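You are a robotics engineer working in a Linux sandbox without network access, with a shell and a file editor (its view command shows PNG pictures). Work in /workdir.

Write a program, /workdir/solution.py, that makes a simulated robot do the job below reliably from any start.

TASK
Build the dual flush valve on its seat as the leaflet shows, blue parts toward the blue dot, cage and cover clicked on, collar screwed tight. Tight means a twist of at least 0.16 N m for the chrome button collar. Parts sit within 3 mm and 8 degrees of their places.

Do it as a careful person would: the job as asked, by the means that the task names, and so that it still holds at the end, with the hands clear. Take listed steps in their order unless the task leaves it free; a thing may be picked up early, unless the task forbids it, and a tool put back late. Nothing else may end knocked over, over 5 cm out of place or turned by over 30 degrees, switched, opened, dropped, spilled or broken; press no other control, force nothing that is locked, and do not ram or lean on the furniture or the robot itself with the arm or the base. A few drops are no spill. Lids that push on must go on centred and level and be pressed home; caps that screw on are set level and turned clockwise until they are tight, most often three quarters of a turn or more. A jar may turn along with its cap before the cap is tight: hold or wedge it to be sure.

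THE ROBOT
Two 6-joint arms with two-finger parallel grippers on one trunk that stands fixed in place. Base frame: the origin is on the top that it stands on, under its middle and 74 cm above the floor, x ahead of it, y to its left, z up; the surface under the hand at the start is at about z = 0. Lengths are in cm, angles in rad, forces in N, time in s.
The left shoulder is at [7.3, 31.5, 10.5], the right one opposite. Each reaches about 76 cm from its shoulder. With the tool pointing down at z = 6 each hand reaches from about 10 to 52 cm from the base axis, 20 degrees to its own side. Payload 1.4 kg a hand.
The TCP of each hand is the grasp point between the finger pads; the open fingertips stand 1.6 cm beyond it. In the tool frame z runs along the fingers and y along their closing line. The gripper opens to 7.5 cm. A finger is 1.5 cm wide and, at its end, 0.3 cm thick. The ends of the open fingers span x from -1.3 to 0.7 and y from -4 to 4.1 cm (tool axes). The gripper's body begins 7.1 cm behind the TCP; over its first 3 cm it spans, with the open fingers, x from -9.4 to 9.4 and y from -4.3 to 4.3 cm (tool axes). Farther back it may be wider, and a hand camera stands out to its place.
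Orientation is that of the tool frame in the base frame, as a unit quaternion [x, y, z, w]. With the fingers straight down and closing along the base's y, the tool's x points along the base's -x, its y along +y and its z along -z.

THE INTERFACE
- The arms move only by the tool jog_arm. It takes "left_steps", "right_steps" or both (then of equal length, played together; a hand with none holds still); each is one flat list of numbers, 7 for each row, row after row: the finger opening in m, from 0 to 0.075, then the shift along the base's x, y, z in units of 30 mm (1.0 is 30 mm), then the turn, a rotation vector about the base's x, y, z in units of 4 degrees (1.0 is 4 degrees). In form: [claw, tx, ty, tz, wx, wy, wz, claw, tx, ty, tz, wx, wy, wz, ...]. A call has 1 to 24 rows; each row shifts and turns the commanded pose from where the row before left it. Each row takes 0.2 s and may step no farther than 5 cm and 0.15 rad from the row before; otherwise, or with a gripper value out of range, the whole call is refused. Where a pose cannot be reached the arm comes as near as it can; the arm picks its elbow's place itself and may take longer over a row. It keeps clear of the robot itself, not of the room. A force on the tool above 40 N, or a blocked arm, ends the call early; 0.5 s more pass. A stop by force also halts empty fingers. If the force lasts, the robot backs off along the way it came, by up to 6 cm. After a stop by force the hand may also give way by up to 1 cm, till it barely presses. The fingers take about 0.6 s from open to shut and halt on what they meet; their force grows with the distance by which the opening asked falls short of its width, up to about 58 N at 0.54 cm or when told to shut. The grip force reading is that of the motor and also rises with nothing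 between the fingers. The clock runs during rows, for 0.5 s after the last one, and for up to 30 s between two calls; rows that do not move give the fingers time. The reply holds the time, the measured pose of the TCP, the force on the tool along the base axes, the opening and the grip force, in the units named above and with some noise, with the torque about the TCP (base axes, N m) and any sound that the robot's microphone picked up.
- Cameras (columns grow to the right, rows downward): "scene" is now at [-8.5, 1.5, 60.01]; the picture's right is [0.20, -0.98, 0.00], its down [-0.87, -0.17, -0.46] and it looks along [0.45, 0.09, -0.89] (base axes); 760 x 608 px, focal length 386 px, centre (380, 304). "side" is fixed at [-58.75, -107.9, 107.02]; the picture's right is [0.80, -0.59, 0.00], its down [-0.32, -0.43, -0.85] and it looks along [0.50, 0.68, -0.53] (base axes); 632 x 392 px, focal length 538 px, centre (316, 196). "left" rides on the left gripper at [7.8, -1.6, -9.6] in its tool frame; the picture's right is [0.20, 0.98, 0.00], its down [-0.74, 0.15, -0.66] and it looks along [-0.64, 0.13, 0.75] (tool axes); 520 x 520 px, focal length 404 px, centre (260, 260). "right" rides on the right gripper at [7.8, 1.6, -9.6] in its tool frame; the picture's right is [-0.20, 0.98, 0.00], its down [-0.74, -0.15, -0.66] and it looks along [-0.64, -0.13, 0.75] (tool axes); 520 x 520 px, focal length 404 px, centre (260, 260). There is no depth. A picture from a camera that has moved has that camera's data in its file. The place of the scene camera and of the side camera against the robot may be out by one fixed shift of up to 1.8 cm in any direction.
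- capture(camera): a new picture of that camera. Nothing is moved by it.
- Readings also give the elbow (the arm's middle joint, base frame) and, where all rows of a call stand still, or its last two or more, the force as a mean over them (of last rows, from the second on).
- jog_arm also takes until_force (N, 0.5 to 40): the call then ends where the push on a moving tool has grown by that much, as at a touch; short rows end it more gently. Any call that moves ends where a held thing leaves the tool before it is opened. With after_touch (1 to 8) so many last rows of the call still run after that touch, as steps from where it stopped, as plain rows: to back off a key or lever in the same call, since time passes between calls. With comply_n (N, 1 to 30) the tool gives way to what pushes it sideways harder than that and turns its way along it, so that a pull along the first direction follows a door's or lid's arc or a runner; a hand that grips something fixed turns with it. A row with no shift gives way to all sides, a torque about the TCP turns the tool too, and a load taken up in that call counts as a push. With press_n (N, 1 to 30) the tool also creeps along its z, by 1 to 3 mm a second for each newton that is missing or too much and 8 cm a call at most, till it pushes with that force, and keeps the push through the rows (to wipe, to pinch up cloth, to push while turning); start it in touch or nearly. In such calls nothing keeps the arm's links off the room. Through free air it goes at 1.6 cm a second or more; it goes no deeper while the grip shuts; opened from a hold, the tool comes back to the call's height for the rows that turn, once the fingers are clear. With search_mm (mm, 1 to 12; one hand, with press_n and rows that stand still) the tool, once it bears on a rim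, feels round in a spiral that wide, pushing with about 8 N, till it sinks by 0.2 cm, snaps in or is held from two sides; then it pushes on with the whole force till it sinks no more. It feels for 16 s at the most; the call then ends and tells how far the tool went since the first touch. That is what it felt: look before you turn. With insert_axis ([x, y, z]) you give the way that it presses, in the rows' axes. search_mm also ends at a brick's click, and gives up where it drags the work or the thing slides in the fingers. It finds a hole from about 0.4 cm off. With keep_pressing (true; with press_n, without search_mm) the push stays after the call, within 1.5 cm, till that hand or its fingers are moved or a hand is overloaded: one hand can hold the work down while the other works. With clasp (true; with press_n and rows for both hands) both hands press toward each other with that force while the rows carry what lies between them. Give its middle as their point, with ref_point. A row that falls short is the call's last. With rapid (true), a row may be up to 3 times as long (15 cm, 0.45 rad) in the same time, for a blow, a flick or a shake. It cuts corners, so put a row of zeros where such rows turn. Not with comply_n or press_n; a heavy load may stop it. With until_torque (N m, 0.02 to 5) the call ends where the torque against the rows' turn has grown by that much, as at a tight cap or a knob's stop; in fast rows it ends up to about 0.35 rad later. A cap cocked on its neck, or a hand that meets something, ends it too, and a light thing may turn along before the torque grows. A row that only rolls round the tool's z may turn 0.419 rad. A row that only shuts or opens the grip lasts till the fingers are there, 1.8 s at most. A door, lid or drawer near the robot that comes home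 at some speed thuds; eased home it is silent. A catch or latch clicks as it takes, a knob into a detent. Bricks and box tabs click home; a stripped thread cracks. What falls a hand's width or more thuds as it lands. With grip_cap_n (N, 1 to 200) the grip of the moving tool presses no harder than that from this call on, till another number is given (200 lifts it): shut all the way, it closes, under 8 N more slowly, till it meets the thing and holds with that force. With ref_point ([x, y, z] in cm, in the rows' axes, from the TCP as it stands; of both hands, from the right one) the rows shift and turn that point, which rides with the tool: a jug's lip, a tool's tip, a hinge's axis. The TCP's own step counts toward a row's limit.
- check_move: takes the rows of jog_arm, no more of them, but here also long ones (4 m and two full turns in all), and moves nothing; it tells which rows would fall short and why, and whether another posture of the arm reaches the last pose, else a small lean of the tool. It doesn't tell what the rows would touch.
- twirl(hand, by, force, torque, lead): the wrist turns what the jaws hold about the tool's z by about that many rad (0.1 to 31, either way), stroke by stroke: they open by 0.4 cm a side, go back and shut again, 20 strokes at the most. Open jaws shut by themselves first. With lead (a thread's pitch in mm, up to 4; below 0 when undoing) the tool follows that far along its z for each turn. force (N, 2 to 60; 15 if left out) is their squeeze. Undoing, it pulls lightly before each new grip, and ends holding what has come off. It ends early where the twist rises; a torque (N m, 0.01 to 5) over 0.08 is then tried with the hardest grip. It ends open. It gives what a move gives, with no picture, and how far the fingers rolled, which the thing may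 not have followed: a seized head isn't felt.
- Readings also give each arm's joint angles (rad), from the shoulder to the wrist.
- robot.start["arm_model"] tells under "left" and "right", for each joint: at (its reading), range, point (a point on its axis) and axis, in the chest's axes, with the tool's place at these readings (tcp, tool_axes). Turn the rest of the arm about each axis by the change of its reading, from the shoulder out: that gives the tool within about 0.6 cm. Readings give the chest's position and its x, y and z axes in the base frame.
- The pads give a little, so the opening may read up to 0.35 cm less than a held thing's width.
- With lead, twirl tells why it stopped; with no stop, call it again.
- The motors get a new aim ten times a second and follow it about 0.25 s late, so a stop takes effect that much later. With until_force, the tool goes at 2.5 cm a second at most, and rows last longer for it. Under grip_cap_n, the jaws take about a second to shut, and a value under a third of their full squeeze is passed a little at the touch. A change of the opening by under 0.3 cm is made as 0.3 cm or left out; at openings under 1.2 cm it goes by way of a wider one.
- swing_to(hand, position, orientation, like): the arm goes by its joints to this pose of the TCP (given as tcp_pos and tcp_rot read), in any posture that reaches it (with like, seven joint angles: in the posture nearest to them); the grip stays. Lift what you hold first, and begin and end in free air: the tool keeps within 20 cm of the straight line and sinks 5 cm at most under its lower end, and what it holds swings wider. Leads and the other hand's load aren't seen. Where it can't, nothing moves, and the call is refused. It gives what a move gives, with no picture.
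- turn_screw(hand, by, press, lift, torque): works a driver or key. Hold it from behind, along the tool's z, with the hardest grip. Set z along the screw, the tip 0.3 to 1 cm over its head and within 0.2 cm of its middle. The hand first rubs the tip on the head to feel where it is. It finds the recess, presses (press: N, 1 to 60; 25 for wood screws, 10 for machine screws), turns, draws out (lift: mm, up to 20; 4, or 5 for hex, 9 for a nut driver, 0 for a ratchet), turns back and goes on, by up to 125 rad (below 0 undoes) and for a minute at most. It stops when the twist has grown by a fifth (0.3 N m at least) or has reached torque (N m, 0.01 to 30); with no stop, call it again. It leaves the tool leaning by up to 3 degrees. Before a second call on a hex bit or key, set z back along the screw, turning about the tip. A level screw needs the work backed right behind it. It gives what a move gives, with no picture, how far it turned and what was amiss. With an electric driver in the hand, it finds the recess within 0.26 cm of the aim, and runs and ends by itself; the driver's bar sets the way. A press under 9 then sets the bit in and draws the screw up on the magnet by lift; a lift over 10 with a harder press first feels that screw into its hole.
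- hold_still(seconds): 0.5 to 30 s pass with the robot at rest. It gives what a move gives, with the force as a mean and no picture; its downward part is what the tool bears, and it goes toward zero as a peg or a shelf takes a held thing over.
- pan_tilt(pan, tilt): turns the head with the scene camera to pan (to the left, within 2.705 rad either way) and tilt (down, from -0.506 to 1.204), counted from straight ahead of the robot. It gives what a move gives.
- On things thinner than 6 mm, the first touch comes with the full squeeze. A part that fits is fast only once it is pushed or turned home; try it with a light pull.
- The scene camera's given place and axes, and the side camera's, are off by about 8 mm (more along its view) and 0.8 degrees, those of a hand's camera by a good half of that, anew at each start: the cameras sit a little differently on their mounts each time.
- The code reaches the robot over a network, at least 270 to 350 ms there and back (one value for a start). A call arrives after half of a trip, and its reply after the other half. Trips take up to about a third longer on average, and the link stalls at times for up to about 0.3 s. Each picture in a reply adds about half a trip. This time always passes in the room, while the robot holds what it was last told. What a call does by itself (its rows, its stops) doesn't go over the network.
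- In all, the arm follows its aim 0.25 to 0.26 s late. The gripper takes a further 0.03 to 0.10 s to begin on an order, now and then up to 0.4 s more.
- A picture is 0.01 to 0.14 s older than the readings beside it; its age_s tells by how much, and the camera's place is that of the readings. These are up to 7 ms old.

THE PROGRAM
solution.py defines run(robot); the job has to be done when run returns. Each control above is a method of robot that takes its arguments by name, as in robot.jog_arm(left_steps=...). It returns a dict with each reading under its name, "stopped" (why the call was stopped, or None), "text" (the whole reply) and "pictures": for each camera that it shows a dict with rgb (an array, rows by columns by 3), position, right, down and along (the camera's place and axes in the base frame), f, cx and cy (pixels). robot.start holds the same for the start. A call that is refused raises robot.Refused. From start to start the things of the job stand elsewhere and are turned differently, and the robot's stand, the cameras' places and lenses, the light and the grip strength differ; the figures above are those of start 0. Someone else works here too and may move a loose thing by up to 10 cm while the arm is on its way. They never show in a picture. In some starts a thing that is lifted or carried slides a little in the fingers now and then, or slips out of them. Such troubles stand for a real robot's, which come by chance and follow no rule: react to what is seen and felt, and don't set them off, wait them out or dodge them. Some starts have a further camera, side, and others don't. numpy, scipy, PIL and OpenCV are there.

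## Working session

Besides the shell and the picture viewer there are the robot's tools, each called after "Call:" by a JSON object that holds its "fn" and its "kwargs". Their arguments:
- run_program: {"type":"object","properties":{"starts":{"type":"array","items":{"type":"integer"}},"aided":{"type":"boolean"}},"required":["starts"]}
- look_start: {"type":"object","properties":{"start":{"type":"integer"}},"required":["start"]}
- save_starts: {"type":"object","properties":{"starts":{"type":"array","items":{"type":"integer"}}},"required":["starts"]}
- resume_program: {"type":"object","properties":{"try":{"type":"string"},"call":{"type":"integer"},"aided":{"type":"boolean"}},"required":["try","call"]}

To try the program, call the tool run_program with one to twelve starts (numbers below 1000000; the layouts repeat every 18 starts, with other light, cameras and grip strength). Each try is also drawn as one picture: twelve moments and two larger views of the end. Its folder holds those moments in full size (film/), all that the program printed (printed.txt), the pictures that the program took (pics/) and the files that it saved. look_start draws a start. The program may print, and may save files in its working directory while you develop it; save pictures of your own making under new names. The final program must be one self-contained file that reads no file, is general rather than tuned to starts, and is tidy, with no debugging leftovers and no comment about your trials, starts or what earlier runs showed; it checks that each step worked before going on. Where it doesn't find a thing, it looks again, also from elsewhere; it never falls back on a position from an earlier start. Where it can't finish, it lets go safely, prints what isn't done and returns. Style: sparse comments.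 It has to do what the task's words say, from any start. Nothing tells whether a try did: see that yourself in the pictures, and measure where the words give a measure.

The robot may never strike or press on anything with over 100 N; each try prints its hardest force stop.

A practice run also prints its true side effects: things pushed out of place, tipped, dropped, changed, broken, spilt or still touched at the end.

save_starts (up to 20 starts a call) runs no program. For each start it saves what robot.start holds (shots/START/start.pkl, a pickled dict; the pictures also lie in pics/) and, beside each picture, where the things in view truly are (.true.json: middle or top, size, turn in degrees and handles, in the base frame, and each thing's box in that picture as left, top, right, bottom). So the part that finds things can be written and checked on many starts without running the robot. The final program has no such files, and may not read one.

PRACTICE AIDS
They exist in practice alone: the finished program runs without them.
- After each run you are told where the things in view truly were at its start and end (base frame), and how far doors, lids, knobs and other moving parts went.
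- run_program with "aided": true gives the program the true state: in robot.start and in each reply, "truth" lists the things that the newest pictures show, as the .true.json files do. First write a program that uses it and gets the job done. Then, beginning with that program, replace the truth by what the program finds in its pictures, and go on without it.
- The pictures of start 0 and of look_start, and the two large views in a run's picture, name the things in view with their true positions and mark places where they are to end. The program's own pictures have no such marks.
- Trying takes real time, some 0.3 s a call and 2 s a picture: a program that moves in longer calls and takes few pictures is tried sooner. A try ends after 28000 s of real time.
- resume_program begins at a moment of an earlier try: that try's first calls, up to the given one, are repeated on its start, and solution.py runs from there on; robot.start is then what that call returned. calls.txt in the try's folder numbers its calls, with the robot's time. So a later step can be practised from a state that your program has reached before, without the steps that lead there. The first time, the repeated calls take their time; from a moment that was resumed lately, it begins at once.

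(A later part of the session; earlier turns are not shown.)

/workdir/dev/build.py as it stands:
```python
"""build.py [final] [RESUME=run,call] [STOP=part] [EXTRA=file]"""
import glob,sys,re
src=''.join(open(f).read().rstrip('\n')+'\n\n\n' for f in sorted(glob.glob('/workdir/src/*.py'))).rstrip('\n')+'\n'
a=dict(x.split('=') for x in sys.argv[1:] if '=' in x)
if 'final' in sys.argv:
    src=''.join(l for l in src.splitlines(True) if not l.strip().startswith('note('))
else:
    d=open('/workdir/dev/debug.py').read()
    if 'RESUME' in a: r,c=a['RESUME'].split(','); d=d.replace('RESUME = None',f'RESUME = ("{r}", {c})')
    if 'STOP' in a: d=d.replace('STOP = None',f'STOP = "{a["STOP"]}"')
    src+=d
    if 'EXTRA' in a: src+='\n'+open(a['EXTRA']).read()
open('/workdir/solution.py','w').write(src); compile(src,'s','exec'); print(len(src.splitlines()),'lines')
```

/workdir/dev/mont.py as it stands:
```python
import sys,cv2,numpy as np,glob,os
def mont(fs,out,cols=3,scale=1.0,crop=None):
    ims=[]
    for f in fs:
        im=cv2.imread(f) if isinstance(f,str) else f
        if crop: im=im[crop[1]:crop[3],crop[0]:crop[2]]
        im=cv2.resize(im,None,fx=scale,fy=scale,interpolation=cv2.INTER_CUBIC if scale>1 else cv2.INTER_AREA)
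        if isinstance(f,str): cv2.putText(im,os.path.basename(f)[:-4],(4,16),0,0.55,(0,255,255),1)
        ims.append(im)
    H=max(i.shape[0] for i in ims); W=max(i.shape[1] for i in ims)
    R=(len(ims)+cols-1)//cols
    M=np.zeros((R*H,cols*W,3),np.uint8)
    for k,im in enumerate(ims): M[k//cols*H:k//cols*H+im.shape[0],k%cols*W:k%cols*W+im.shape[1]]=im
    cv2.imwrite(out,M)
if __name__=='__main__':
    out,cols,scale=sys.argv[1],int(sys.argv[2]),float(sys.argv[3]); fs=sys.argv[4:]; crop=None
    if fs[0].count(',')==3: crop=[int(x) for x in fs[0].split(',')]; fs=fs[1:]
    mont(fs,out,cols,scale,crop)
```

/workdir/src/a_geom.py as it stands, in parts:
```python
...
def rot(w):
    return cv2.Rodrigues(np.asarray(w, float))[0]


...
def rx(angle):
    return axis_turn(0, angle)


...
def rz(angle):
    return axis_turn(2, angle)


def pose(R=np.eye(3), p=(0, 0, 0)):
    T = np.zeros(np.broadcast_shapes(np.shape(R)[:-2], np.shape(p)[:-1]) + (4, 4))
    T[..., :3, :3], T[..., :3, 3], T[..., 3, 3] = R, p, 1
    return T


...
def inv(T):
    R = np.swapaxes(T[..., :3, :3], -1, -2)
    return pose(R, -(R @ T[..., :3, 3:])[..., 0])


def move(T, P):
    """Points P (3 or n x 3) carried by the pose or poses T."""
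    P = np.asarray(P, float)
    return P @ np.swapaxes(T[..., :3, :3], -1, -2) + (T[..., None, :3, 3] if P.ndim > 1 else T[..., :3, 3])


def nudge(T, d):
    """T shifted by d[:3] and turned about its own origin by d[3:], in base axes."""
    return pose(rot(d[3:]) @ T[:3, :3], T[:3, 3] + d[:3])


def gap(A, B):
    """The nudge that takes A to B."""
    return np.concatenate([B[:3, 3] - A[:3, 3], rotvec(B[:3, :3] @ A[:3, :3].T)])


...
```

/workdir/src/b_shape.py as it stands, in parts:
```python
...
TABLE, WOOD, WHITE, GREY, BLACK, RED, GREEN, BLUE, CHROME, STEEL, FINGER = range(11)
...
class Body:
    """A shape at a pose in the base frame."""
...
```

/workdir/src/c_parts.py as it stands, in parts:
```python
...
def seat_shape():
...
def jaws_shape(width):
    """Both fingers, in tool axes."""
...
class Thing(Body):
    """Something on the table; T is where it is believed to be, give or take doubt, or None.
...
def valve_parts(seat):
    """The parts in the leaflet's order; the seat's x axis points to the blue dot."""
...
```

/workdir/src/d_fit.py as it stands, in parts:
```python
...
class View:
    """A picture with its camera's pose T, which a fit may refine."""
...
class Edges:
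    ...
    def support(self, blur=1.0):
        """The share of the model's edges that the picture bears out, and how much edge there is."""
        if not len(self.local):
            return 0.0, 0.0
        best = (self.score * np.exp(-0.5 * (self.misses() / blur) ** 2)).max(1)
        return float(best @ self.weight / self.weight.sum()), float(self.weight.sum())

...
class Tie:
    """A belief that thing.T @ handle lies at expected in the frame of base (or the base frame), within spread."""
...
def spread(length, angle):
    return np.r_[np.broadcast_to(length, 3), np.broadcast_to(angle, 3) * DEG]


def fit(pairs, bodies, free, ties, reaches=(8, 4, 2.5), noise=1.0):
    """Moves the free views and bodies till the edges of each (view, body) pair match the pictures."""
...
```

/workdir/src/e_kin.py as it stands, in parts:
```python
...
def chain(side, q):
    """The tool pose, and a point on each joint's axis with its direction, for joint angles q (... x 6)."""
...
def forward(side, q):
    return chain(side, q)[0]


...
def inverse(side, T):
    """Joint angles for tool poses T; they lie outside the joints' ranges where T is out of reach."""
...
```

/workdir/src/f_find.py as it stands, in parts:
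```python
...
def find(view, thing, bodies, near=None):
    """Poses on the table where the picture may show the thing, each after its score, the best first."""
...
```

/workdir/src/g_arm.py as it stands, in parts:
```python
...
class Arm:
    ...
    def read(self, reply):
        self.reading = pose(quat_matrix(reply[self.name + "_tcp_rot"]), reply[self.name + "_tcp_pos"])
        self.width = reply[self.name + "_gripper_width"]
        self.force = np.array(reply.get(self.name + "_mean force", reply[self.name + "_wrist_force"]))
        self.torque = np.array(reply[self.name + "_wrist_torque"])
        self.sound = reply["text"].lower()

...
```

```bash
cd /workdir && cat > dev/t23.py <<'E'
exec(open('/workdir/dev/lib.py').read())
def gravity(side,q):
    T,P,A=chain(side,q)
    ms=[(1,(P[1]+P[2])/2,1.2),(2,(P[2]+P[3])/2,1.2),(3,P[4],0.6),(5,move(T,(-3,0,-9)),0.9)]
    return np.array([sum(np.cross(c-P[i],[0,0,-9.81*m])@A[i]/100 for k,c,m in ms if k>=i) for i in range(6)])
def chain2(side,q,geo):
    # product of exponentials with perturbed axes
    q0=np.array([0,0.2,1.6,1.2,1.57,0]); T0,P,A=chain(side,q0); T=np.eye(4)
    for i in range(6):
        a=rot(geo[i,:3])@A[i]; p=P[i]+geo[i,3:]*20; R=rot(a*(q[i]-q0[i])); T=T@pose(R,p-R@p)
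    return T@T0
for run in sys.argv[1:]:
  S=pickle.load(open(f'/workdir/runs/{run}/sight.pkl','rb'))
  for s in S: s['g']=gravity(s['side'],s['j'])
  M={sd:nudge([s for s in S if s['side']==sd][0]['given'],np.median([gap(s['given'],s['mount']) for s in S if s['side']==sd],0)) for sd in(-1,1)}
  for opts in [('z','r'),('z','r','t'),('z','r','g'),('z','r','b'),('z','r','g','b'),('z','r','t','g','b'),('z','r','s'),('z','r','B'),('z','r','geo'),('z','r','t','g','b','s','geo')]:
    sizes=dict(z=6,r=3,t=3,g=6,b=6,s=6,geo=36,B=6); pri=dict(z=.04,r=.01,t=.5,g=.01,b=.01,s=.03,geo=.02,B=0.02)
    n=sum(sizes[o] for o in opts); prior=np.concatenate([np.full(sizes[o],pri[o]) for o in opts]*2)
    def unpack(x):
        out={}
        for sd,own in zip((-1,1),x[3:].reshape(2,n)):
            d={o:np.zeros(k) for o,k in sizes.items()}; i=0
            for o in opts: d[o]=own[i:i+sizes[o]]; i+=sizes[o]
            out[sd]=d
        return out
    def mis(x):
        u=unpack(x); seat=pose(rz(x[2]),(x[0],x[1],0)); r=[]
        for s in S:
            d=u[s['side']]
            q=s['j']+d['z']+d['g']*s['g']+d['b']*np.sign(s['goal']-s['before'])+d['s']*(s['j']-[0.7,0,1.7,1.2,1.57,0])
            T=chain2(s['side'],q,d['geo'].reshape(6,6)) if 'geo' in opts else forward(s['side'],q)
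            T=pose(rot(d['B'][:3]),d['B'][3:]*20)@T
            r.append(gap(seat,T@pose(rot(d['r']),d['t'])@M[s['side']]@s['seen']))
        return np.array(r)
    x=np.r_[33,0,1.57,np.zeros(2*n)]
    x=least_squares(lambda x:np.r_[(mis(x)/spread(0.05,0.2)).ravel(),x[3:]/prior],x,x_scale=np.r_[1,1,.02,prior],max_nfev=12).x
    m=mis(x); print(run,opts,'rms',np.sqrt((m**2).mean(0))*np.r_[10,10,10,57,57,57],'seat',x[:3])
    for sd,d in unpack(x).items(): print('     ',sd,{o:(d[o]*(10 if o=='t' else 1000)).round(1 if o in 'tg' else 0).tolist() for o in opts if o!='geo'})
E
python3 dev/t23.py 011_start3 > /tmp/a.txt & python3 dev/t23.py 011_start0 > /tmp/b.txt; wait; cat /tmp/a.txt /tmp/b.txt | sed 's/\.0\([],]\)/\1/g' | cut -c1-260
```

```text
011_start3 ('z', 'r') rms [1.19 0.89 0.88 0.29 0.43 0.16] seat [32.65 -8.43  1.57]
      -1 {'z': [-0, 5, 1, 35, 3, 42], 'r': [-11, -9, -2]}
      1 {'z': [-19, 3, 1, 41, -11, -22], 'r': [4, -6, -4]}
011_start3 ('z', 'r', 't') rms [0.99 0.76 0.86 0.32 0.4  0.16] seat [32.45 -8.5   1.57]
      -1 {'z': [4, 6, 14, 23, 2, 46], 'r': [-13, -11, -3], 't': [-1, -0.5, -3.6]}
      1 {'z': [-16, -0, 22, 27, -11, -23], 'r': [5, -8, -1], 't': [-0.1, 0.2, -4.6]}
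011_start3 ('z', 'r', 'g') rms [0.75 0.69 0.82 0.32 0.32 0.16] seat [32.69 -8.39  1.57]
      -1 {'z': [-1, 4, -43, 38, 3, 42], 'r': [-10, -14, -3], 'g': [0, 0.7, 6.9, 6.8, 14.9, 0.1]}
      1 {'z': [-17, 6, -38, 40, -9, -27], 'r': [4, -9, 1], 'g': [0, -0, 6.7, 11.2, 7, -0.1]}
011_start3 ('z', 'r', 'b') rms [0.89 0.56 0.84 0.3  0.37 0.13] seat [32.83 -8.49  1.57]
      -1 {'z': [-3, 11, -7, 37, 3, 30], 'r': [-10, -9, -9], 'b': [-2, -1, -0, -2, -0, -1]}
      1 {'z': [-22, 8, -3, 41, -10, -28], 'r': [3, -8, -0], 'b': [-2, 0, 2, -2, -1, -1]}
011_start3 ('z', 'r', 'g', 'b') rms [0.53 0.47 0.79 0.31 0.32 0.13] seat [32.84 -8.51  1.57]
      -1 {'z': [-2, 13, -60, 40, 3, 29], 'r': [-8, -13, -10], 'g': [0, 0.4, 8.3, 5.7, 14.5, -0], 'b': [-3, -1, -0, -1, -1, -1]}
      1 {'z': [-22, 9, -33, 40, -9, -29], 'r': [3, -9, 1], 'g': [0, -0.1, 5.5, 8.5, 9.7, -0], 'b': [-2, -0, 0, -1, -0, -0]}
011_start3 ('z', 'r', 't', 'g', 'b') rms [0.53 0.47 0.79 0.32 0.32 0.13] seat [32.84 -8.44  1.57]
      -1 {'z': [-3, 12, -48, 34, 3, 37], 'r': [-8, -12, -2], 't': [-0.1, 0.4, -1.6], 'g': [-0, 0.3, 7.6, 3.2, 7.2, -0], 'b': [-3, -1, -0, -0, -1, -1]}
      1 {'z': [-20, 10, -38, 41, -9, -25], 'r': [3, -9, -2], 't': [-0.1, -0.1, 0.3], 'g': [0, -0.2, 6, 7.9, 9.1, -0], 'b': [-2, 0, 1, -1, -0, -0]}
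011_start3 ('z', 'r', 's') rms [0.8  0.63 0.82 0.34 0.32 0.16] seat [32.86 -8.28  1.57]
      -1 {'z': [-6, 8, -5, 43, 3, 34], 'r': [-10, -14, -8], 's': [1, 9, 12, 0, -6, 2]}
      1 {'z': [-18, 13, -11, 40, -10, -34], 'r': [4, -8, 6], 's': [-3, -1, 15, 2, 2, -1]}
011_start3 ('z', 'r', 'B') rms [0.97 0.85 0.46 0.13 0.15 0.17] seat [32.06 -8.3   1.57]
      -1 {'z': [10, 9, 20, 15, -5, 49], 'r': [-3, -9, -11], 'B': [10, -20, 5, -1, 19, 7]}
      1 {'z': [2, 7, -19, 60, -17, -17], 'r': [-2, -6, 6], 'B': [-11, -15, -5, 1, -19, -47]}
011_start3 ('z', 'r', 'geo') rms [0.6  0.53 0.32 0.13 0.14 0.13] seat [32.66 -8.53  1.57]
      -1 {'z': [5, -7, -6, 29, 7, 48], 'r': [-0, 0, -3]}
      1 {'z': [-17, 1, -1, 37, -6, -21], 'r': [1, -1, -2]}
011_start3 ('z', 'r', 't', 'g', 'b', 's', 'geo') rms [0.3  0.28 0.21 0.08 0.09 0.08] seat [32.61 -8.56  1.56]
      -1 {'z': [-0, -6, 6, 26, 6, 42], 'r': [-1, -2, -3], 't': [-0.1, -0.3, -1.7], 'g': [-0, 1.3, -1.9, 1.8, 0.5, -0], 'b': [-3, -1, -0, -0, -1, -1], 's': [2, -6, 7, 3, 1, -0]}
      1 {'z': [-18, 3, -17, 25, -9, -20], 'r': [-1, -2, -1], 't': [-0.1, 0.1, -2.2], 'g': [0, -1.3, 5.6, 9, 5.8, 0], 'b': [-2, -1, -0, -1, -1, -0], 's': [-4, 6, -11, 0, -7, -1]}
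011_start0 ('z', 'r') rms [0.74 0.91 0.84 0.36 0.33 0.14] seat [28.84 17.75  1.61]
      -1 {'z': [-43, 2, -6, 7, -14, -70], 'r': [-7, -10, -17]}
      1 {'z': [21, 10, -24, -61, -23, 22], 'r': [8, -2, -14]}
011_start0 ('z', 'r', 't') rms [0.69 0.63 0.82 0.3  0.35 0.13] seat [28.86 17.79  1.61]
      -1 {'z': [-44, -1, 2, -0, -14, -50], 'r': [-7, -7, 3], 't': [-1.3, 1, -1.6]}
      1 {'z': [21, 14, -7, -80, -23, 7], 'r': [9, -2, 0], 't': [-2.9, 0.6, -5]}
011_start0 ('z', 'r', 'g') rms [0.47 0.68 0.81 0.36 0.28 0.13] seat [28.9  17.81  1.61]
      -1 {'z': [-46, 0, -34, 6, -14, -74], 'r': [-6, -10, -19], 'g': [0, 0.5, 5.3, 8.8, 0.3, -0.2]}
      1 {'z': [20, 7, -79, -60, -22, 20], 'r': [8, -2, -13], 'g': [0, 1.1, 8.2, 6.5, -4.9, 0]}
011_start0 ('z', 'r', 'b') rms [0.57 0.73 0.85 0.33 0.33 0.13] seat [28.96 17.82  1.61]
      -1 {'z': [-48, 4, -9, 6, -14, -74], 'r': [-7, -10, -19], 'b': [-3, 1, 2, 0, -1, -0]}
      1 {'z': [19, 13, -28, -62, -22, 11], 'r': [7, 0, -7], 'b': [-1, 1, 1, 0, 0, -1]}
011_start0 ('z', 'r', 'g', 'b') rms [0.36 0.53 0.75 0.34 0.28 0.12] seat [29.03 17.9   1.61]
      -1 {'z': [-52, 4, -35, 5, -14, -78], 'r': [-6, -10, -20], 'g': [-0, 0.1, 5.1, 5.4, -1.4, 0], 'b': [-3, 1, 1, -0, -1, 0]}
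      1 {'z': [18, 8, -119, -55, -22, 8], 'r': [6, -2, -5], 'g': [-0, 1.7, 13.7, 4.2, -0.5, 0.1], 'b': [-1, -1, 1, 0, 0, 0]}
011_start0 ('z', 'r', 't', 'g', 'b') rms [0.33 0.33 0.74 0.28 0.27 0.11] seat [29.2  17.73  1.61]
      -1 {'z': [-49, 11, -54, 5, -14, -53], 'r': [-6, -7, 3], 't': [-1.5, 1.2, 1], 'g': [0, -0.9, 7.6, 1.2, -11, 0], 'b': [-2, 1, 1, -0, -1, -0]}
      1 {'z': [14, 6, -86, -66, -22, 1], 'r': [5, -2, 0], 't': [-1.5, -0.1, -2.5], 'g': [0, 1.5, 10.6, 3.2, 1.2, 0.1], 'b': [-1, -1, 1, 0, 0, 1]}
011_start0 ('z', 'r', 's') rms [0.49 0.59 0.79 0.35 0.27 0.12] seat [29.15 17.9   1.61]
      -1 {'z': [-54, 7, -14, 4, -14, -83], 'r': [-6, -9, -23], 's': [-4, -4, 9, -11, 5, -0]}
      1 {'z': [20, 22, -43, -51, -23, 1], 'r': [6, -3, 0], 's': [-8, 9, 12, -4, -4, -1]}
011_start0 ('z', 'r', 'B') rms [0.59 0.69 0.45 0.16 0.16 0.11] seat [28.67 17.66  1.6 ]
      -1 {'z': [-34, 4, -26, 26, -19, -82], 'r': [-1, -9, -30], 'B': [10, -9, 4, 5, 6, -43]}
      1 {'z': [20, 10, 9, -94, -28, 17], 'r': [2, -6, 1], 'B': [-12, -16, -4, -5, -6, 28]}
011_start0 ('z', 'r', 'geo') rms [0.28 0.35 0.28 0.09 0.12 0.09] seat [28.92 17.61  1.6 ]
      -1 {'z': [-35, 1, -12, 1, -7, -47], 'r': [2, -0, 2]}
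      1 {'z': [22, -2, -34, -61, -18, 18], 'r': [1, 2, 0]}
011_start0 ('z', 'r', 't', 'g', 'b', 's', 'geo') rms [0.18 0.22 0.21 0.06 0.07 0.05] seat [28.87 17.64  1.6 ]
      -1 {'z': [-34, -2, -25, -4, -13, -45], 'r': [1, -1, 3], 't': [-0.3, 1.2, -0.5], 'g': [0, -0.7, 5, 5.3, 2.2, -0], 'b': [-2, 1, 1, -0, -1, -0], 's': [4, 4, -4, -6, -9, -1]}
      1 {'z': [14, -1, -21, -56, -24, 14], 'r': [-0, -3, 1], 't': [-0.8, 0.9, -0.3], 'g': [-0, 0, -1.2, -1.4, -1.3, 0], 'b': [-1, -1, -0, -0, 0, 1], 's': [4, 14, 13, 3, -7, 1]}
```

```bash
cd /workdir && cat > dev/t24.py <<'E'
exec(open('/workdir/dev/t23.py').read().split('for run in')[0])
names=[f'z{i}' for i in range(6)]+[f'r{i}' for i in range(3)]+[f't{i}' for i in range(3)]+[f'g{i}' for i in range(6)]+[f'b{i}' for i in range(6)]+[f's{i}' for i in range(6)]+[f'J{i}{k}' for i in range(6) for k in ('rx','ry','rz','x','y','z')]+[f'B{k}' for k in ('rx','ry','rz','x','y','z')]+['f','seatrx','seatry','seatz','pitchbias']
def rows(S,M,x):
    seat=pose(rz(x[2]),(x[0],x[1],0)); p=x[3:]; r=[]
    for s in S:
        q=s['j']+p[:6]+p[12:18]*s['g']+p[18:24]*np.sign(s['goal']-s['before'])+p[24:30]*(s['j']-[0.7,0,1.7,1.2,1.57,0])
        _,P,A=chain(s['side'],q); T=forward(s['side'],q); geo=p[30:66].reshape(6,6)
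        for i in range(5,-1,-1):
            if geo[i].any():
                F=rz(s['side']*q[0]); R=rot(F@geo[i,:3]); T=pose(R,P[i]-R@P[i]+F@geo[i,3:]*20)@T
        T=pose(rot(p[66:69]),p[69:72]*20)@T
        seen=s['seen'].copy(); seen[2,3]*=1+p[72]; seen[:3,:3]=rx(p[76])@seen[:3,:3]
        r.append(gap(pose(rot([p[73],p[74],0])@seat[:3,:3],seat[:3,3]+[0,0,20*p[75]]),T@pose(rot(p[6:9]),p[9:12]*20)@M@seen)/spread(0.05,0.2))
    return np.concatenate(r)
for run in sys.argv[1:]:
  SS=pickle.load(open(f'/workdir/runs/{run}/sight.pkl','rb'))
  for sd in (-1,1):
    S=[s for s in SS if s['side']==sd]
    for s in S: s['g']=gravity(s['side'],s['j'])
    M=nudge(S[0]['given'],np.median([gap(s['given'],s['mount']) for s in S],0))
    x=np.zeros(3+len(names)); x[:3]=(32.6,-8.5,1.57) if '3' in run[4:] else (28.9,17.6,1.6)
    r=rows(S,M,x); J=np.array([(rows(S,M,x+1e-5*e)-r)/1e-5 for e in np.eye(len(x))]).T
    act=list(range(3+9)); pri=np.r_[1,1,.03,np.full(len(names),0.04)]
    def sol(act):
        A=np.vstack([J[:,act],np.diag(1/pri[act])]); b=np.r_[-r,np.zeros(len(act))]
        d=np.linalg.lstsq(A,b,rcond=None)[0]; return ((A@d-b)**2).sum(),d
    print(run,sd,'base %.0f'%sol(act)[0])
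    for step in range(5):
        c=sorted((sol(act+[k])[0],k) for k in range(len(x)) if k not in act)
        print('   ',[(names[k-3],round(v),round(sol(act+[k])[1][-1]*1e3,1)) for v,k in c[:5]]); act.append(c[0][1])
E
python3 dev/t24.py 011_start3 011_start0 | sed 's/np.float64//g'
```

```text
011_start3 -1 base 447
    [('Bry', 219, (-27.2)), ('Brx', 256, (31.4)), ('seatrx', 261, (-27.8)), ('seatry', 334, (18.4)), ('s2', 343, (9.6))]
    [('b0', 155, (-1.8)), ('s2', 174, (6.5)), ('g3', 182, (9.1)), ('t2', 185, (-12.9)), ('s3', 185, (-8.4))]
    [('s2', 78, (8.7)), ('t2', 87, (-18.8)), ('f', 99, (-7.1)), ('g2', 101, (9.0)), ('g3', 104, (10.8))]
    [('Brx', 65, (11.7)), ('g4', 67, (15.3)), ('seatrx', 67, (-9.3)), ('s4', 69, (-6.6)), ('s1', 70, (5.3))]
    [('J0z', 61, (-17.6)), ('J1z', 61, (-17.6)), ('J2z', 61, (-17.6)), ('J3z', 61, (-17.6)), ('J4z', 61, (-17.6))]
011_start3 1 base 512
    [('g3', 285, (17.9)), ('s2', 295, (15.0)), ('g2', 299, (16.1)), ('seatry', 333, (21.7)), ('Bry', 369, (-21.0))]
    [('seatrx', 168, (15.4)), ('Brx', 171, (-14.4)), ('Bry', 196, (-16.9)), ('seatry', 214, (14.7)), ('J0y', 240, (14.5))]
    [('b0', 139, (-1.6)), ('seatry', 141, (9.5)), ('Bry', 148, (-9.3)), ('b2', 152, (1.0)), ('b1', 160, (-1.0))]
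    [('seatry', 116, (8.7)), ('Bry', 122, (-8.7)), ('b2', 122, (1.0)), ('b1', 126, (-1.2)), ('s2', 127, (6.1))]
    [('s4', 93, (-10.2)), ('g4', 93, (18.2)), ('s2', 94, (8.8)), ('t2', 97, (-14.1)), ('b2', 101, (1.0))]
011_start0 -1 base 368
    [('seatry', 258, (15.3)), ('g3', 279, (12.0)), ('seatrx', 280, (-11.9)), ('g2', 291, (10.6)), ('Bry', 298, (-12.8))]
    [('t0', 164, (-8.3)), ('pitchbias', 189, (11.0)), ('g4', 191, (24.7)), ('f', 206, (6.8)), ('g2', 213, (8.3))]
    [('s2', 102, (11.5)), ('g2', 105, (9.6)), ('t2', 117, (-23.1)), ('s4', 119, (-12.8)), ('g3', 121, (8.8))]
    [('Brx', 79, (6.1)), ('seatrx', 80, (-6.6)), ('b0', 92, (-1.3)), ('b3', 93, (-0.9)), ('s4', 94, (-6.6))]
    [('b0', 64, (-1.6)), ('J1rx', 70, (-6.4)), ('J0rx', 70, (-6.4)), ('J0y', 70, (5.8)), ('J1y', 70, (5.8))]
011_start0 1 base 305
    [('Brx', 146, (-40.1)), ('seatrx', 158, (30.0)), ('Bry', 177, (-24.7)), ('s3', 205, (-15.7)), ('J0z', 212, (55.0))]
    [('g3', 92, (13.6)), ('s3', 110, (-10.0)), ('s2', 116, (6.0)), ('f', 119, (-5.0)), ('g2', 124, (6.2))]
    [('seatry', 79, (7.2)), ('Bry', 81, (-9.6)), ('b0', 81, (-1.1)), ('s0', 82, (-4.6)), ('b2', 83, (0.7))]
    [('b0', 69, (-1.0)), ('s1', 69, (5.7)), ('g1', 69, (0.8)), ('s0', 70, (-4.5)), ('b2', 72, (0.6))]
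    [('f', 57, (-5.3)), ('b2', 58, (0.7)), ('pitchbias', 59, (-7.9)), ('t2', 64, (-10.4)), ('b1', 64, (-0.6))]
```

View /workdir/runs/010_start3/film.png

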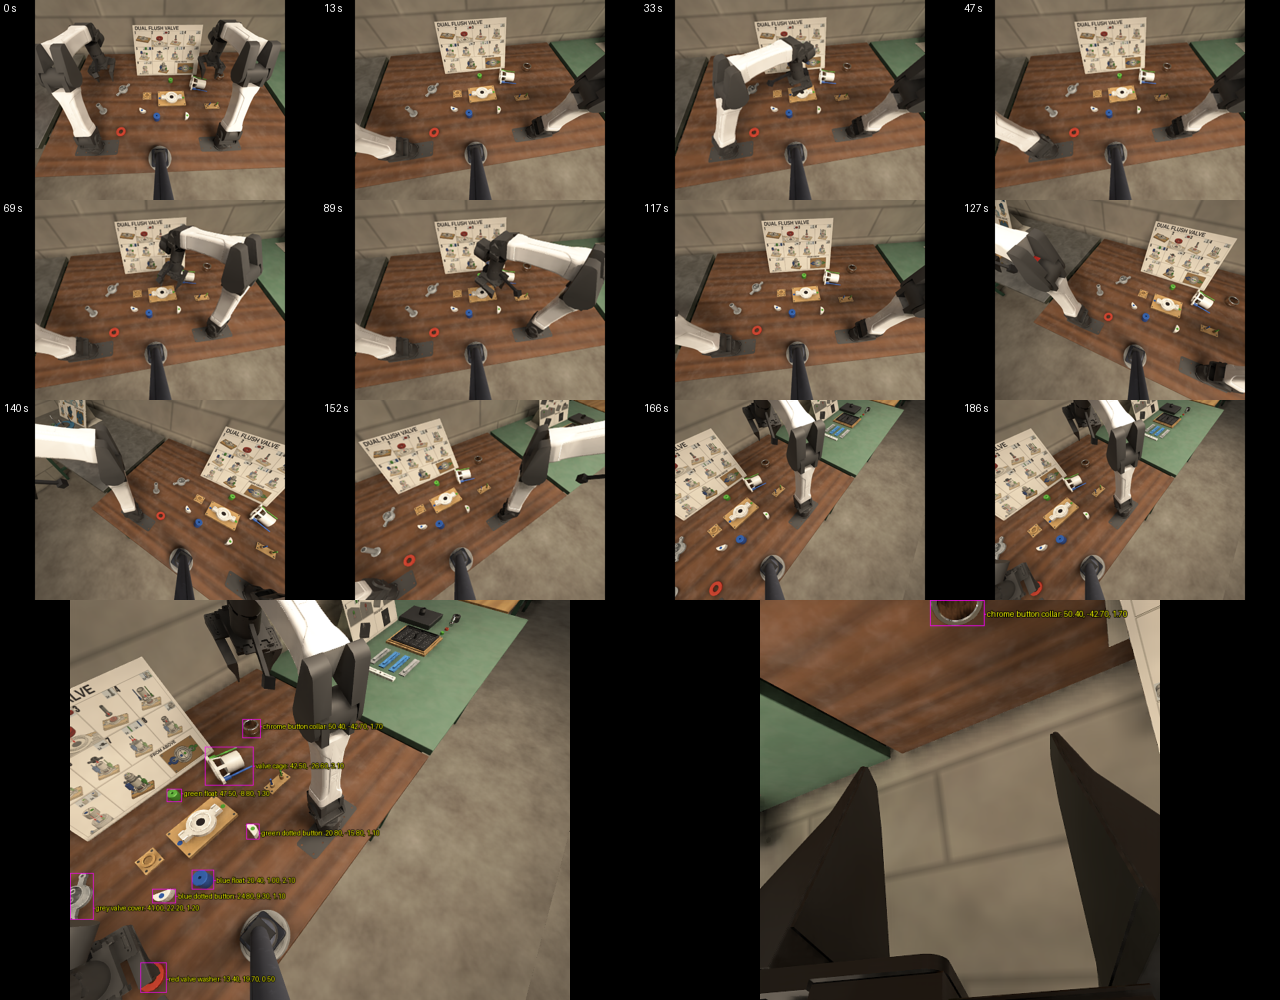

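```bash
cd /workdir && cat > dev/ex8.py <<'E'
def run(robot):
    r = robot.pan_tilt(pan=0.7, tilt=1.2)
    print(r["text"])
    for c in ("scene", "left", "right"):
        robot.capture(camera=c)
E
python3 dev/build.py EXTRA=dev/ex8.py; sed -n 57,66p runs/010_start3/calls.txt
```

```text
1902 lines
57 165.5 s capture
58 171.3 s jog_arm
59 171.7 s capture
60 173.6 s jog_arm
61 175.8 s jog_arm
62 181.8 s jog_arm
63 183.7 s jog_arm
64 186.1 s jog_arm
```

Call:
{"fn": "resume_program", "kwargs": {"try": "010_start3", "call": 61}}

```text
start 3: the program ran to its end; ended at 180 s after 4 calls; force stops 0; side effects: none; picture: runs/012_start3/film.png
truly, at the start (base frame, cm): red valve washer middle [13.4, 19.7, 0.5], turned -130.0 degrees; grey lift tube middle [25.7, 31.4, 3.9], turned 112.0 degrees; blue float middle [20.4, 1.0, 2.1], turned -127.0 degrees; green float middle [47.5, -8.8, 1.3], turned -42.0 degrees; blue push rod middle [27.3, -29.6, 2.5], turned -90.0 degrees; blue dotted button middle [24.8, 9.3, 1.1], turned 151.0 degrees; green push rod middle [27.3, -33.8, 2.5], turned -90.0 degrees; green dotted button middle [20.8, -15.8, 1.1], turned -101.0 degrees; valve cage middle [42.5, -26.6, 3.1], turned -13.0 degrees; grey valve cover middle [41.0, 22.2, 1.2], turned -38.0 degrees; chrome button collar middle [50.4, -42.7, 1.7], turned -139.0 degrees; valve leaflet middle [63.0, -6.9, 13.3], turned -90.0 degrees
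truly, at the end (base frame, cm): red valve washer middle [13.4, 19.7, 0.5], turned -130.0 degrees; grey lift tube middle [25.7, 31.4, 3.9], turned 112.0 degrees; blue float middle [20.4, 1.0, 2.1], turned -127.0 degrees; green float middle [47.5, -8.8, 1.3], turned -42.0 degrees; blue push rod middle [27.3, -29.6, 2.5], turned -90.0 degrees; blue dotted button middle [24.8, 9.3, 1.1], turned 151.0 degrees; green push rod middle [27.3, -33.8, 2.5], turned -90.0 degrees; green dotted button middle [20.8, -15.8, 1.1], turned -101.0 degrees; valve cage middle [42.5, -26.6, 3.1], turned -13.0 degrees; grey valve cover middle [41.0, 22.2, 1.2], turned -38.0 degrees; chrome button collar middle [50.4, -42.7, 1.7], turned -139.0 degrees
clock: 178.2
left_tcp_pos: [13.08, 19.23, 2.03]
left_tcp_rot: [0.179, 0.975, -0.03, 0.126]
left_wrist_force: [-2.0, 2.2, 13.8]
left_wrist_torque: [-0.11, 0.08, -0.05]
left_gripper_width: 6.97
left_finger_force: 0.1
left_joint angles: [0.976, -0.63, 0.0, 2.656, 0.894, 1.709, 0.597]
left_elbow: [-1.59, 41.21, 31.8]
right_tcp_pos: [36.45, -39.34, 29.65]
right_tcp_rot: [0.164, 0.942, -0.04, 0.291]
right_wrist_force: [-1.7, -0.3, -1.9]
right_wrist_torque: [-0.01, 0.01, -0.03]
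right_gripper_width: 7.5
right_finger_force: 0.1
right_joint angles: [-0.3, -0.01, 0.0, 1.18, 1.374, 1.574, 0.042]
right_elbow: [7.69, -30.5, 36.9]
chest position: [-0.0, 0.01, 10.48]
chest axes: [[1.0, 0.0, 0.0001], [0.0, 1.0, 0.0001], [-0.0001, -0.0001, 1.0]]
head pan, tilt: [0.7, 1.201]
```

```bash
cd /workdir && ls runs/012_start3/pics; python3 - <<'E'
import cv2,glob,numpy as np
f=sorted(glob.glob('/workdir/runs/012_start3/pics/*.png'))
s=cv2.imread([x for x in f if 'scene' in x][-1]); l=cv2.imread([x for x in f if 'left' in x][-1])
cv2.imwrite('/workdir/v/a.jpg',np.hstack([cv2.resize(s[200:500,200:500],(780,780)),cv2.resize(l,(780,780))]))
E
```

```text
085_scene.json
085_scene.png
086_left.json
086_left.png
087_right.json
087_right.png
```

View /workdir/v/a.jpg

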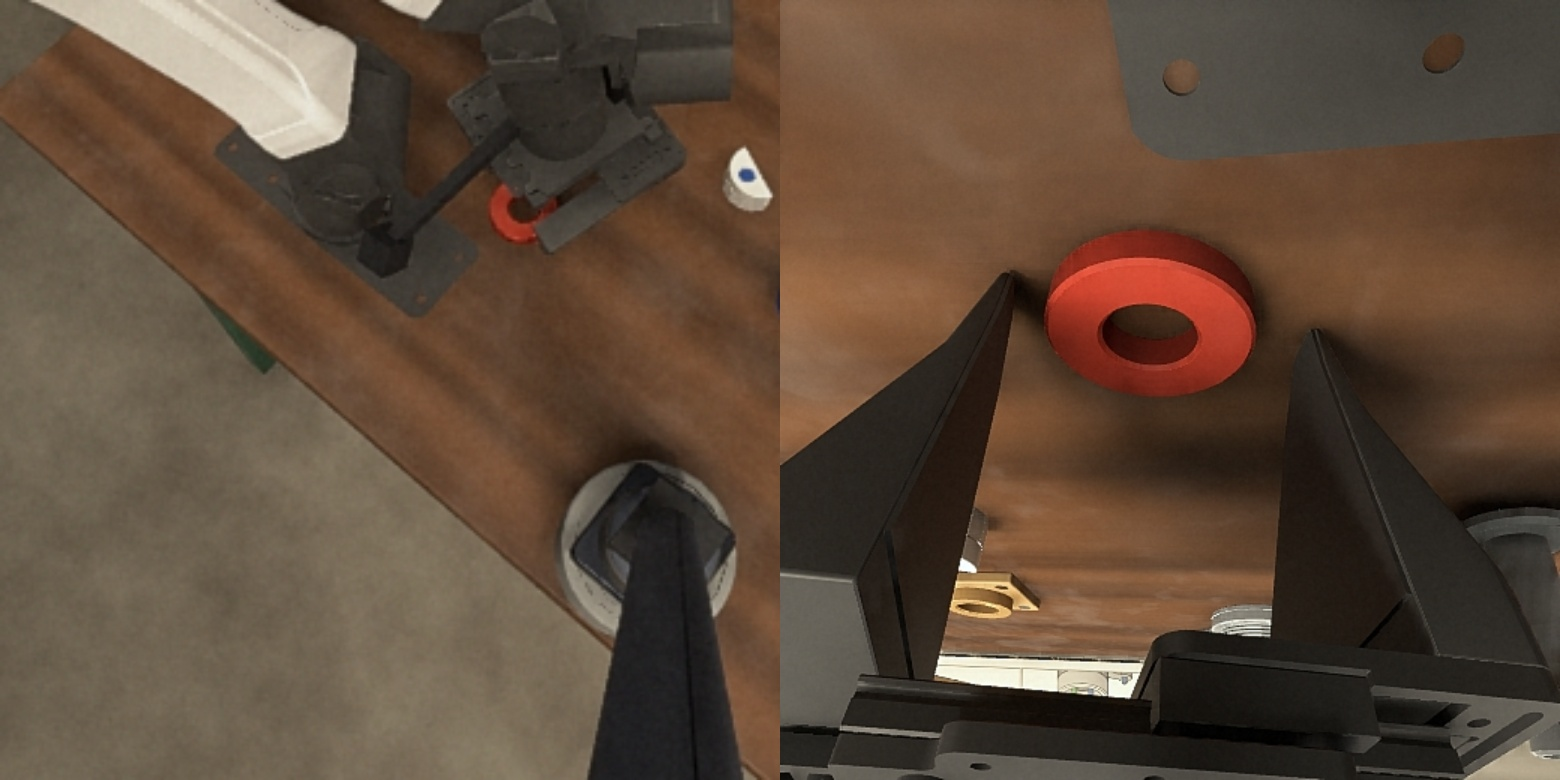

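```bash
cd /workdir && cat > dev/t25.py <<'E'
exec(open('/workdir/dev/lib.py').read())
def load(f):
    d=json.load(open(f+'.json')); d['rgb']=cv2.imread(f+'.png')[...,::-1]; return d
st=pickle.loads(pickle.load(open('/workdir/runs/010_start3/states.pkl','rb'))[57]); a=st['arms'][0]
print('mount',gap(a['given_mount'],a['mount'])*np.r_[10,10,10,57,57,57])
w=valve_parts(Thing("seat",seat_shape(),WOOD,1))[0]
for f in (sorted(glob.glob('/workdir/runs/010_start3/pics/*left.png'))[-1][:-4],'/workdir/runs/012_start3/pics/086_left'):
    v=View(load(f)); j=inverse(-1,v.T@inv(a['given_mount'])); print(f,j, 'read',forward(-1,j)[:3,3])
    for ze in (a['zero_error'],np.array([0,5,1,35,3,42])/1e3):
        T=forward(-1,j+ze); v.T=T@a['mount']; v.arm=1; v.size[1]=426; v.screens=[(jaws_shape(7.0),inv(a['mount']))]
        s,W=find(v,w,[])[0]; print('tcp',T[:3,3],'find',s,W[:3,3],W[:3,2])
        b=Body(w.shape,W); e,C=fit([(v,b)],[b],[b],[Tie(b,spread(3,5))],(6,4,3,2,2)); print('  free',e[0].support(),b.T[:3,3],b.T[:3,2],'tips over its bottom',move(inv(b.T)@T,[(0.72,3.5,1.6),(0.72,-3.5,1.6)])[:,2])
E
python3 dev/t25.py
```

```text
mount [ 0.72  0.48  5.02  0.    0.03 -0.34]
/workdir/runs/010_start3/pics/078_left [ 1.09 -0.71  2.49  1.13  1.75  0.72] read [11.84 19.08  6.9 ]
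tcp [11.66 19.41  7.99] find 0.8303632681562595 [13.4  19.04  0.49] [0.01 0.   1.  ]
  free (0.8122372454619953, 168.5981687905359) [13.41 19.03  0.48] [0.01 0.   1.  ] tips over its bottom [5.76 5.75]
tcp [11.41 19.72  6.76] find 0.7248882377843879 [12.81 19.43 -0.42] [ 0.01 -0.    1.  ]
  free (0.8006304150114804, 172.32523591412524) [13.1  19.38 -0.76] [ 0.02 -0.    1.  ] tips over its bottom [5.75 5.74]
/workdir/runs/012_start3/pics/086_left [ 0.98 -0.63  2.66  0.9   1.71  0.6 ] read [13.06 19.26  2.04]
tcp [12.94 19.39  3.1 ] find 0.7701913739442943 [13.5  18.98  0.24] [ 0.01 -0.01  1.  ]
  free (0.7943747132494136, 172.38342494710793) [13.5  18.98  0.24] [ 0.02 -0.01  1.  ] tips over its bottom [1.11 1.12]
tcp [12.52 19.89  1.92] find 0.5454232789669892 [12.86 19.53 -0.77] [ 0.02 -0.01  1.  ]
  free (0.7774604900811966, 171.87145898014322) [13.05 19.49 -0.95] [ 0.02 -0.01  1.  ] tips over its bottom [1.11 1.12]
```

```bash
cd /workdir && cat > dev/t26.py <<'E'
exec(open('/workdir/dev/lib.py').read())
for run in sys.argv[1:]:
  S=pickle.load(open(f'/workdir/runs/{run}/sight.pkl','rb'))
  M={sd:nudge([s for s in S if s['side']==sd][0]['given'],np.median([gap(s['given'],s['mount']) for s in S if s['side']==sd],0)) for sd in(-1,1)}
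  for N in (5,8):
   for name,pt,ps,ms,pb,sp in [('plain',1e-5,1e-5,0,0,(0.1,.25)),('tilt',.015,1e-5,0,0,(0.1,.25)),('tilt+s',.015,.003,.009,0,(0.1,.25)),('tilt+s+b',.015,.003,.009,1,(0.1,.25)),('tilt+s+b tight',.015,.003,.009,1,(0.06,.15))]:
    prior=np.tile([.025,.025,.025,.04,.03,.06,.007,.007,.007,pt,pt,ps],2); mean=np.tile([0]*11+[ms],2)
    def mis(x,S):
        seat=pose(rz(x[2]),(x[0],x[1],0)); r=[]; u=dict(zip((-1,1),x[3:].reshape(2,-1)))
        for s in S:
            d=u[s['side']]; q=s['j']+d[:6]; q[2]+=d[11]*(q[2]-1.7); q[0]-=pb*0.0018*np.sign(s['goal']-s['before'])[0]
            foot=np.array([6,-30*s['side'],0]); R=rot([d[9],d[10],0])
            r.append(gap(seat,pose(R,foot-R@foot)@forward(s['side'],q)@pose(rot(d[6:9]))@M[s['side']]@s['seen']))
        return np.array(r)
    tr=[s for sd in(-1,1) for s in [s for s in S if s['side']==sd][:N]]; te=[s for sd in(-1,1) for s in [s for s in S if s['side']==sd][8:]]
    x=np.r_[33,0,1.57,mean]
    x=least_squares(lambda x:np.r_[(mis(x,tr)/spread(*sp)).ravel(),(x[3:]-mean)/prior],x,x_scale=np.r_[1,1,.02,prior]).x
    print(run,N,name.ljust(15),'test rms',np.sqrt((mis(x,te)**2).mean(0))*np.r_[10,10,10,57,57,57],'seat',x[:3],(x[3:].reshape(2,-1)[:,[0,1,2,3,9,10]]*1e3).round().astype(int).tolist())
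E
python3 dev/t26.py 011_start3 011_start0
```

```text
011_start3 5 plain           test rms [1.67 1.11 1.55 0.17 0.28 0.15] seat [32.66 -8.51  1.57] [[2, 11, -9, 40, 0, 0], [-17, 2, 2, 42, 0, 0]]
011_start3 5 tilt            test rms [1.48 1.03 0.82 0.11 0.2  0.16] seat [32.46 -8.39  1.57] [[-2, 18, 0, 33, -4, -18], [-16, 5, 4, 40, -7, -12]]
011_start3 5 tilt+s          test rms [1.24 0.83 0.8  0.14 0.16 0.16] seat [32.6  -8.43  1.57] [[-5, 22, -6, 36, -2, -18], [-19, 7, 0, 41, -6, -10]]
011_start3 5 tilt+s+b        test rms [0.99 0.7  0.69 0.15 0.17 0.13] seat [32.69 -8.45  1.57] [[-6, 25, -9, 37, -1, -18], [-22, 9, -2, 41, -7, -10]]
011_start3 5 tilt+s+b tight  test rms [0.92 0.66 0.69 0.14 0.16 0.12] seat [32.72 -8.44  1.57] [[-6, 29, -11, 37, -3, -21], [-22, 9, -3, 41, -8, -10]]
011_start3 8 plain           test rms [1.66 1.08 1.51 0.2  0.27 0.17] seat [32.65 -8.47  1.57] [[1, 7, -1, 35, 0, 0], [-15, 1, 4, 41, 0, 0]]
011_start3 8 tilt            test rms [1.5  0.99 0.8  0.11 0.19 0.18] seat [32.43 -8.37  1.57] [[-3, 17, 5, 31, -4, -21], [-14, 7, 6, 39, -5, -14]]
011_start3 8 tilt+s          test rms [1.22 0.84 0.77 0.14 0.15 0.18] seat [32.61 -8.43  1.57] [[-5, 22, -4, 36, -2, -18], [-19, 8, 1, 40, -5, -11]]
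011_start3 8 tilt+s+b        test rms [1.01 0.59 0.69 0.15 0.16 0.14] seat [32.7  -8.42  1.57] [[-6, 24, -6, 36, -2, -19], [-21, 10, -2, 40, -6, -11]]
011_start3 8 tilt+s+b tight  test rms [0.94 0.56 0.66 0.14 0.15 0.13] seat [32.72 -8.41  1.57] [[-6, 26, -7, 36, -3, -21], [-21, 11, -3, 40, -7, -11]]
011_start0 5 plain           test rms [0.88 1.24 0.98 0.27 0.31 0.14] seat [28.9  17.79  1.6 ] [[-47, 0, -6, 7, 0, 0], [22, 15, -30, -57, 0, 0]]
011_start0 5 tilt            test rms [0.83 1.16 0.64 0.14 0.21 0.12] seat [28.72 17.63  1.6 ] [[-43, 4, -4, 6, 7, -10], [18, 18, -23, -61, 1, -19]]
011_start0 5 tilt+s          test rms [0.65 0.95 0.76 0.17 0.18 0.12] seat [28.81 17.73  1.6 ] [[-47, 6, -9, 6, 5, -9], [17, 18, -29, -56, -3, -17]]
011_start0 5 tilt+s+b        test rms [0.73 0.85 0.68 0.18 0.2  0.09] seat [28.89 17.78  1.6 ] [[-50, 7, -10, 5, 5, -9], [16, 26, -34, -57, 0, -18]]
011_start0 5 tilt+s+b tight  test rms [0.65 0.83 0.63 0.17 0.2  0.09] seat [28.89 17.76  1.6 ] [[-50, 8, -10, 5, 6, -9], [15, 33, -34, -59, 6, -22]]
011_start0 8 plain           test rms [0.93 1.17 1.02 0.27 0.28 0.14] seat [28.86 17.76  1.6 ] [[-45, -1, -5, 6, 0, 0], [22, 14, -30, -57, 0, 0]]
011_start0 8 tilt            test rms [0.84 1.16 0.67 0.12 0.18 0.12] seat [28.66 17.6   1.6 ] [[-41, 3, -3, 6, 7, -11], [18, 17, -21, -62, 1, -20]]
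011_start0 8 tilt+s          test rms [0.64 0.97 0.82 0.15 0.16 0.11] seat [28.77 17.72  1.6 ] [[-46, 4, -7, 5, 6, -10], [17, 19, -29, -56, -4, -17]]
011_start0 8 tilt+s+b        test rms [0.7  0.87 0.71 0.16 0.18 0.08] seat [28.85 17.76  1.6 ] [[-49, 6, -8, 5, 5, -9], [16, 28, -34, -57, 2, -19]]
011_start0 8 tilt+s+b tight  test rms [0.62 0.82 0.65 0.16 0.19 0.08] seat [28.86 17.75  1.6 ] [[-49, 7, -9, 5, 6, -10], [16, 34, -35, -59, 6, -22]]
```

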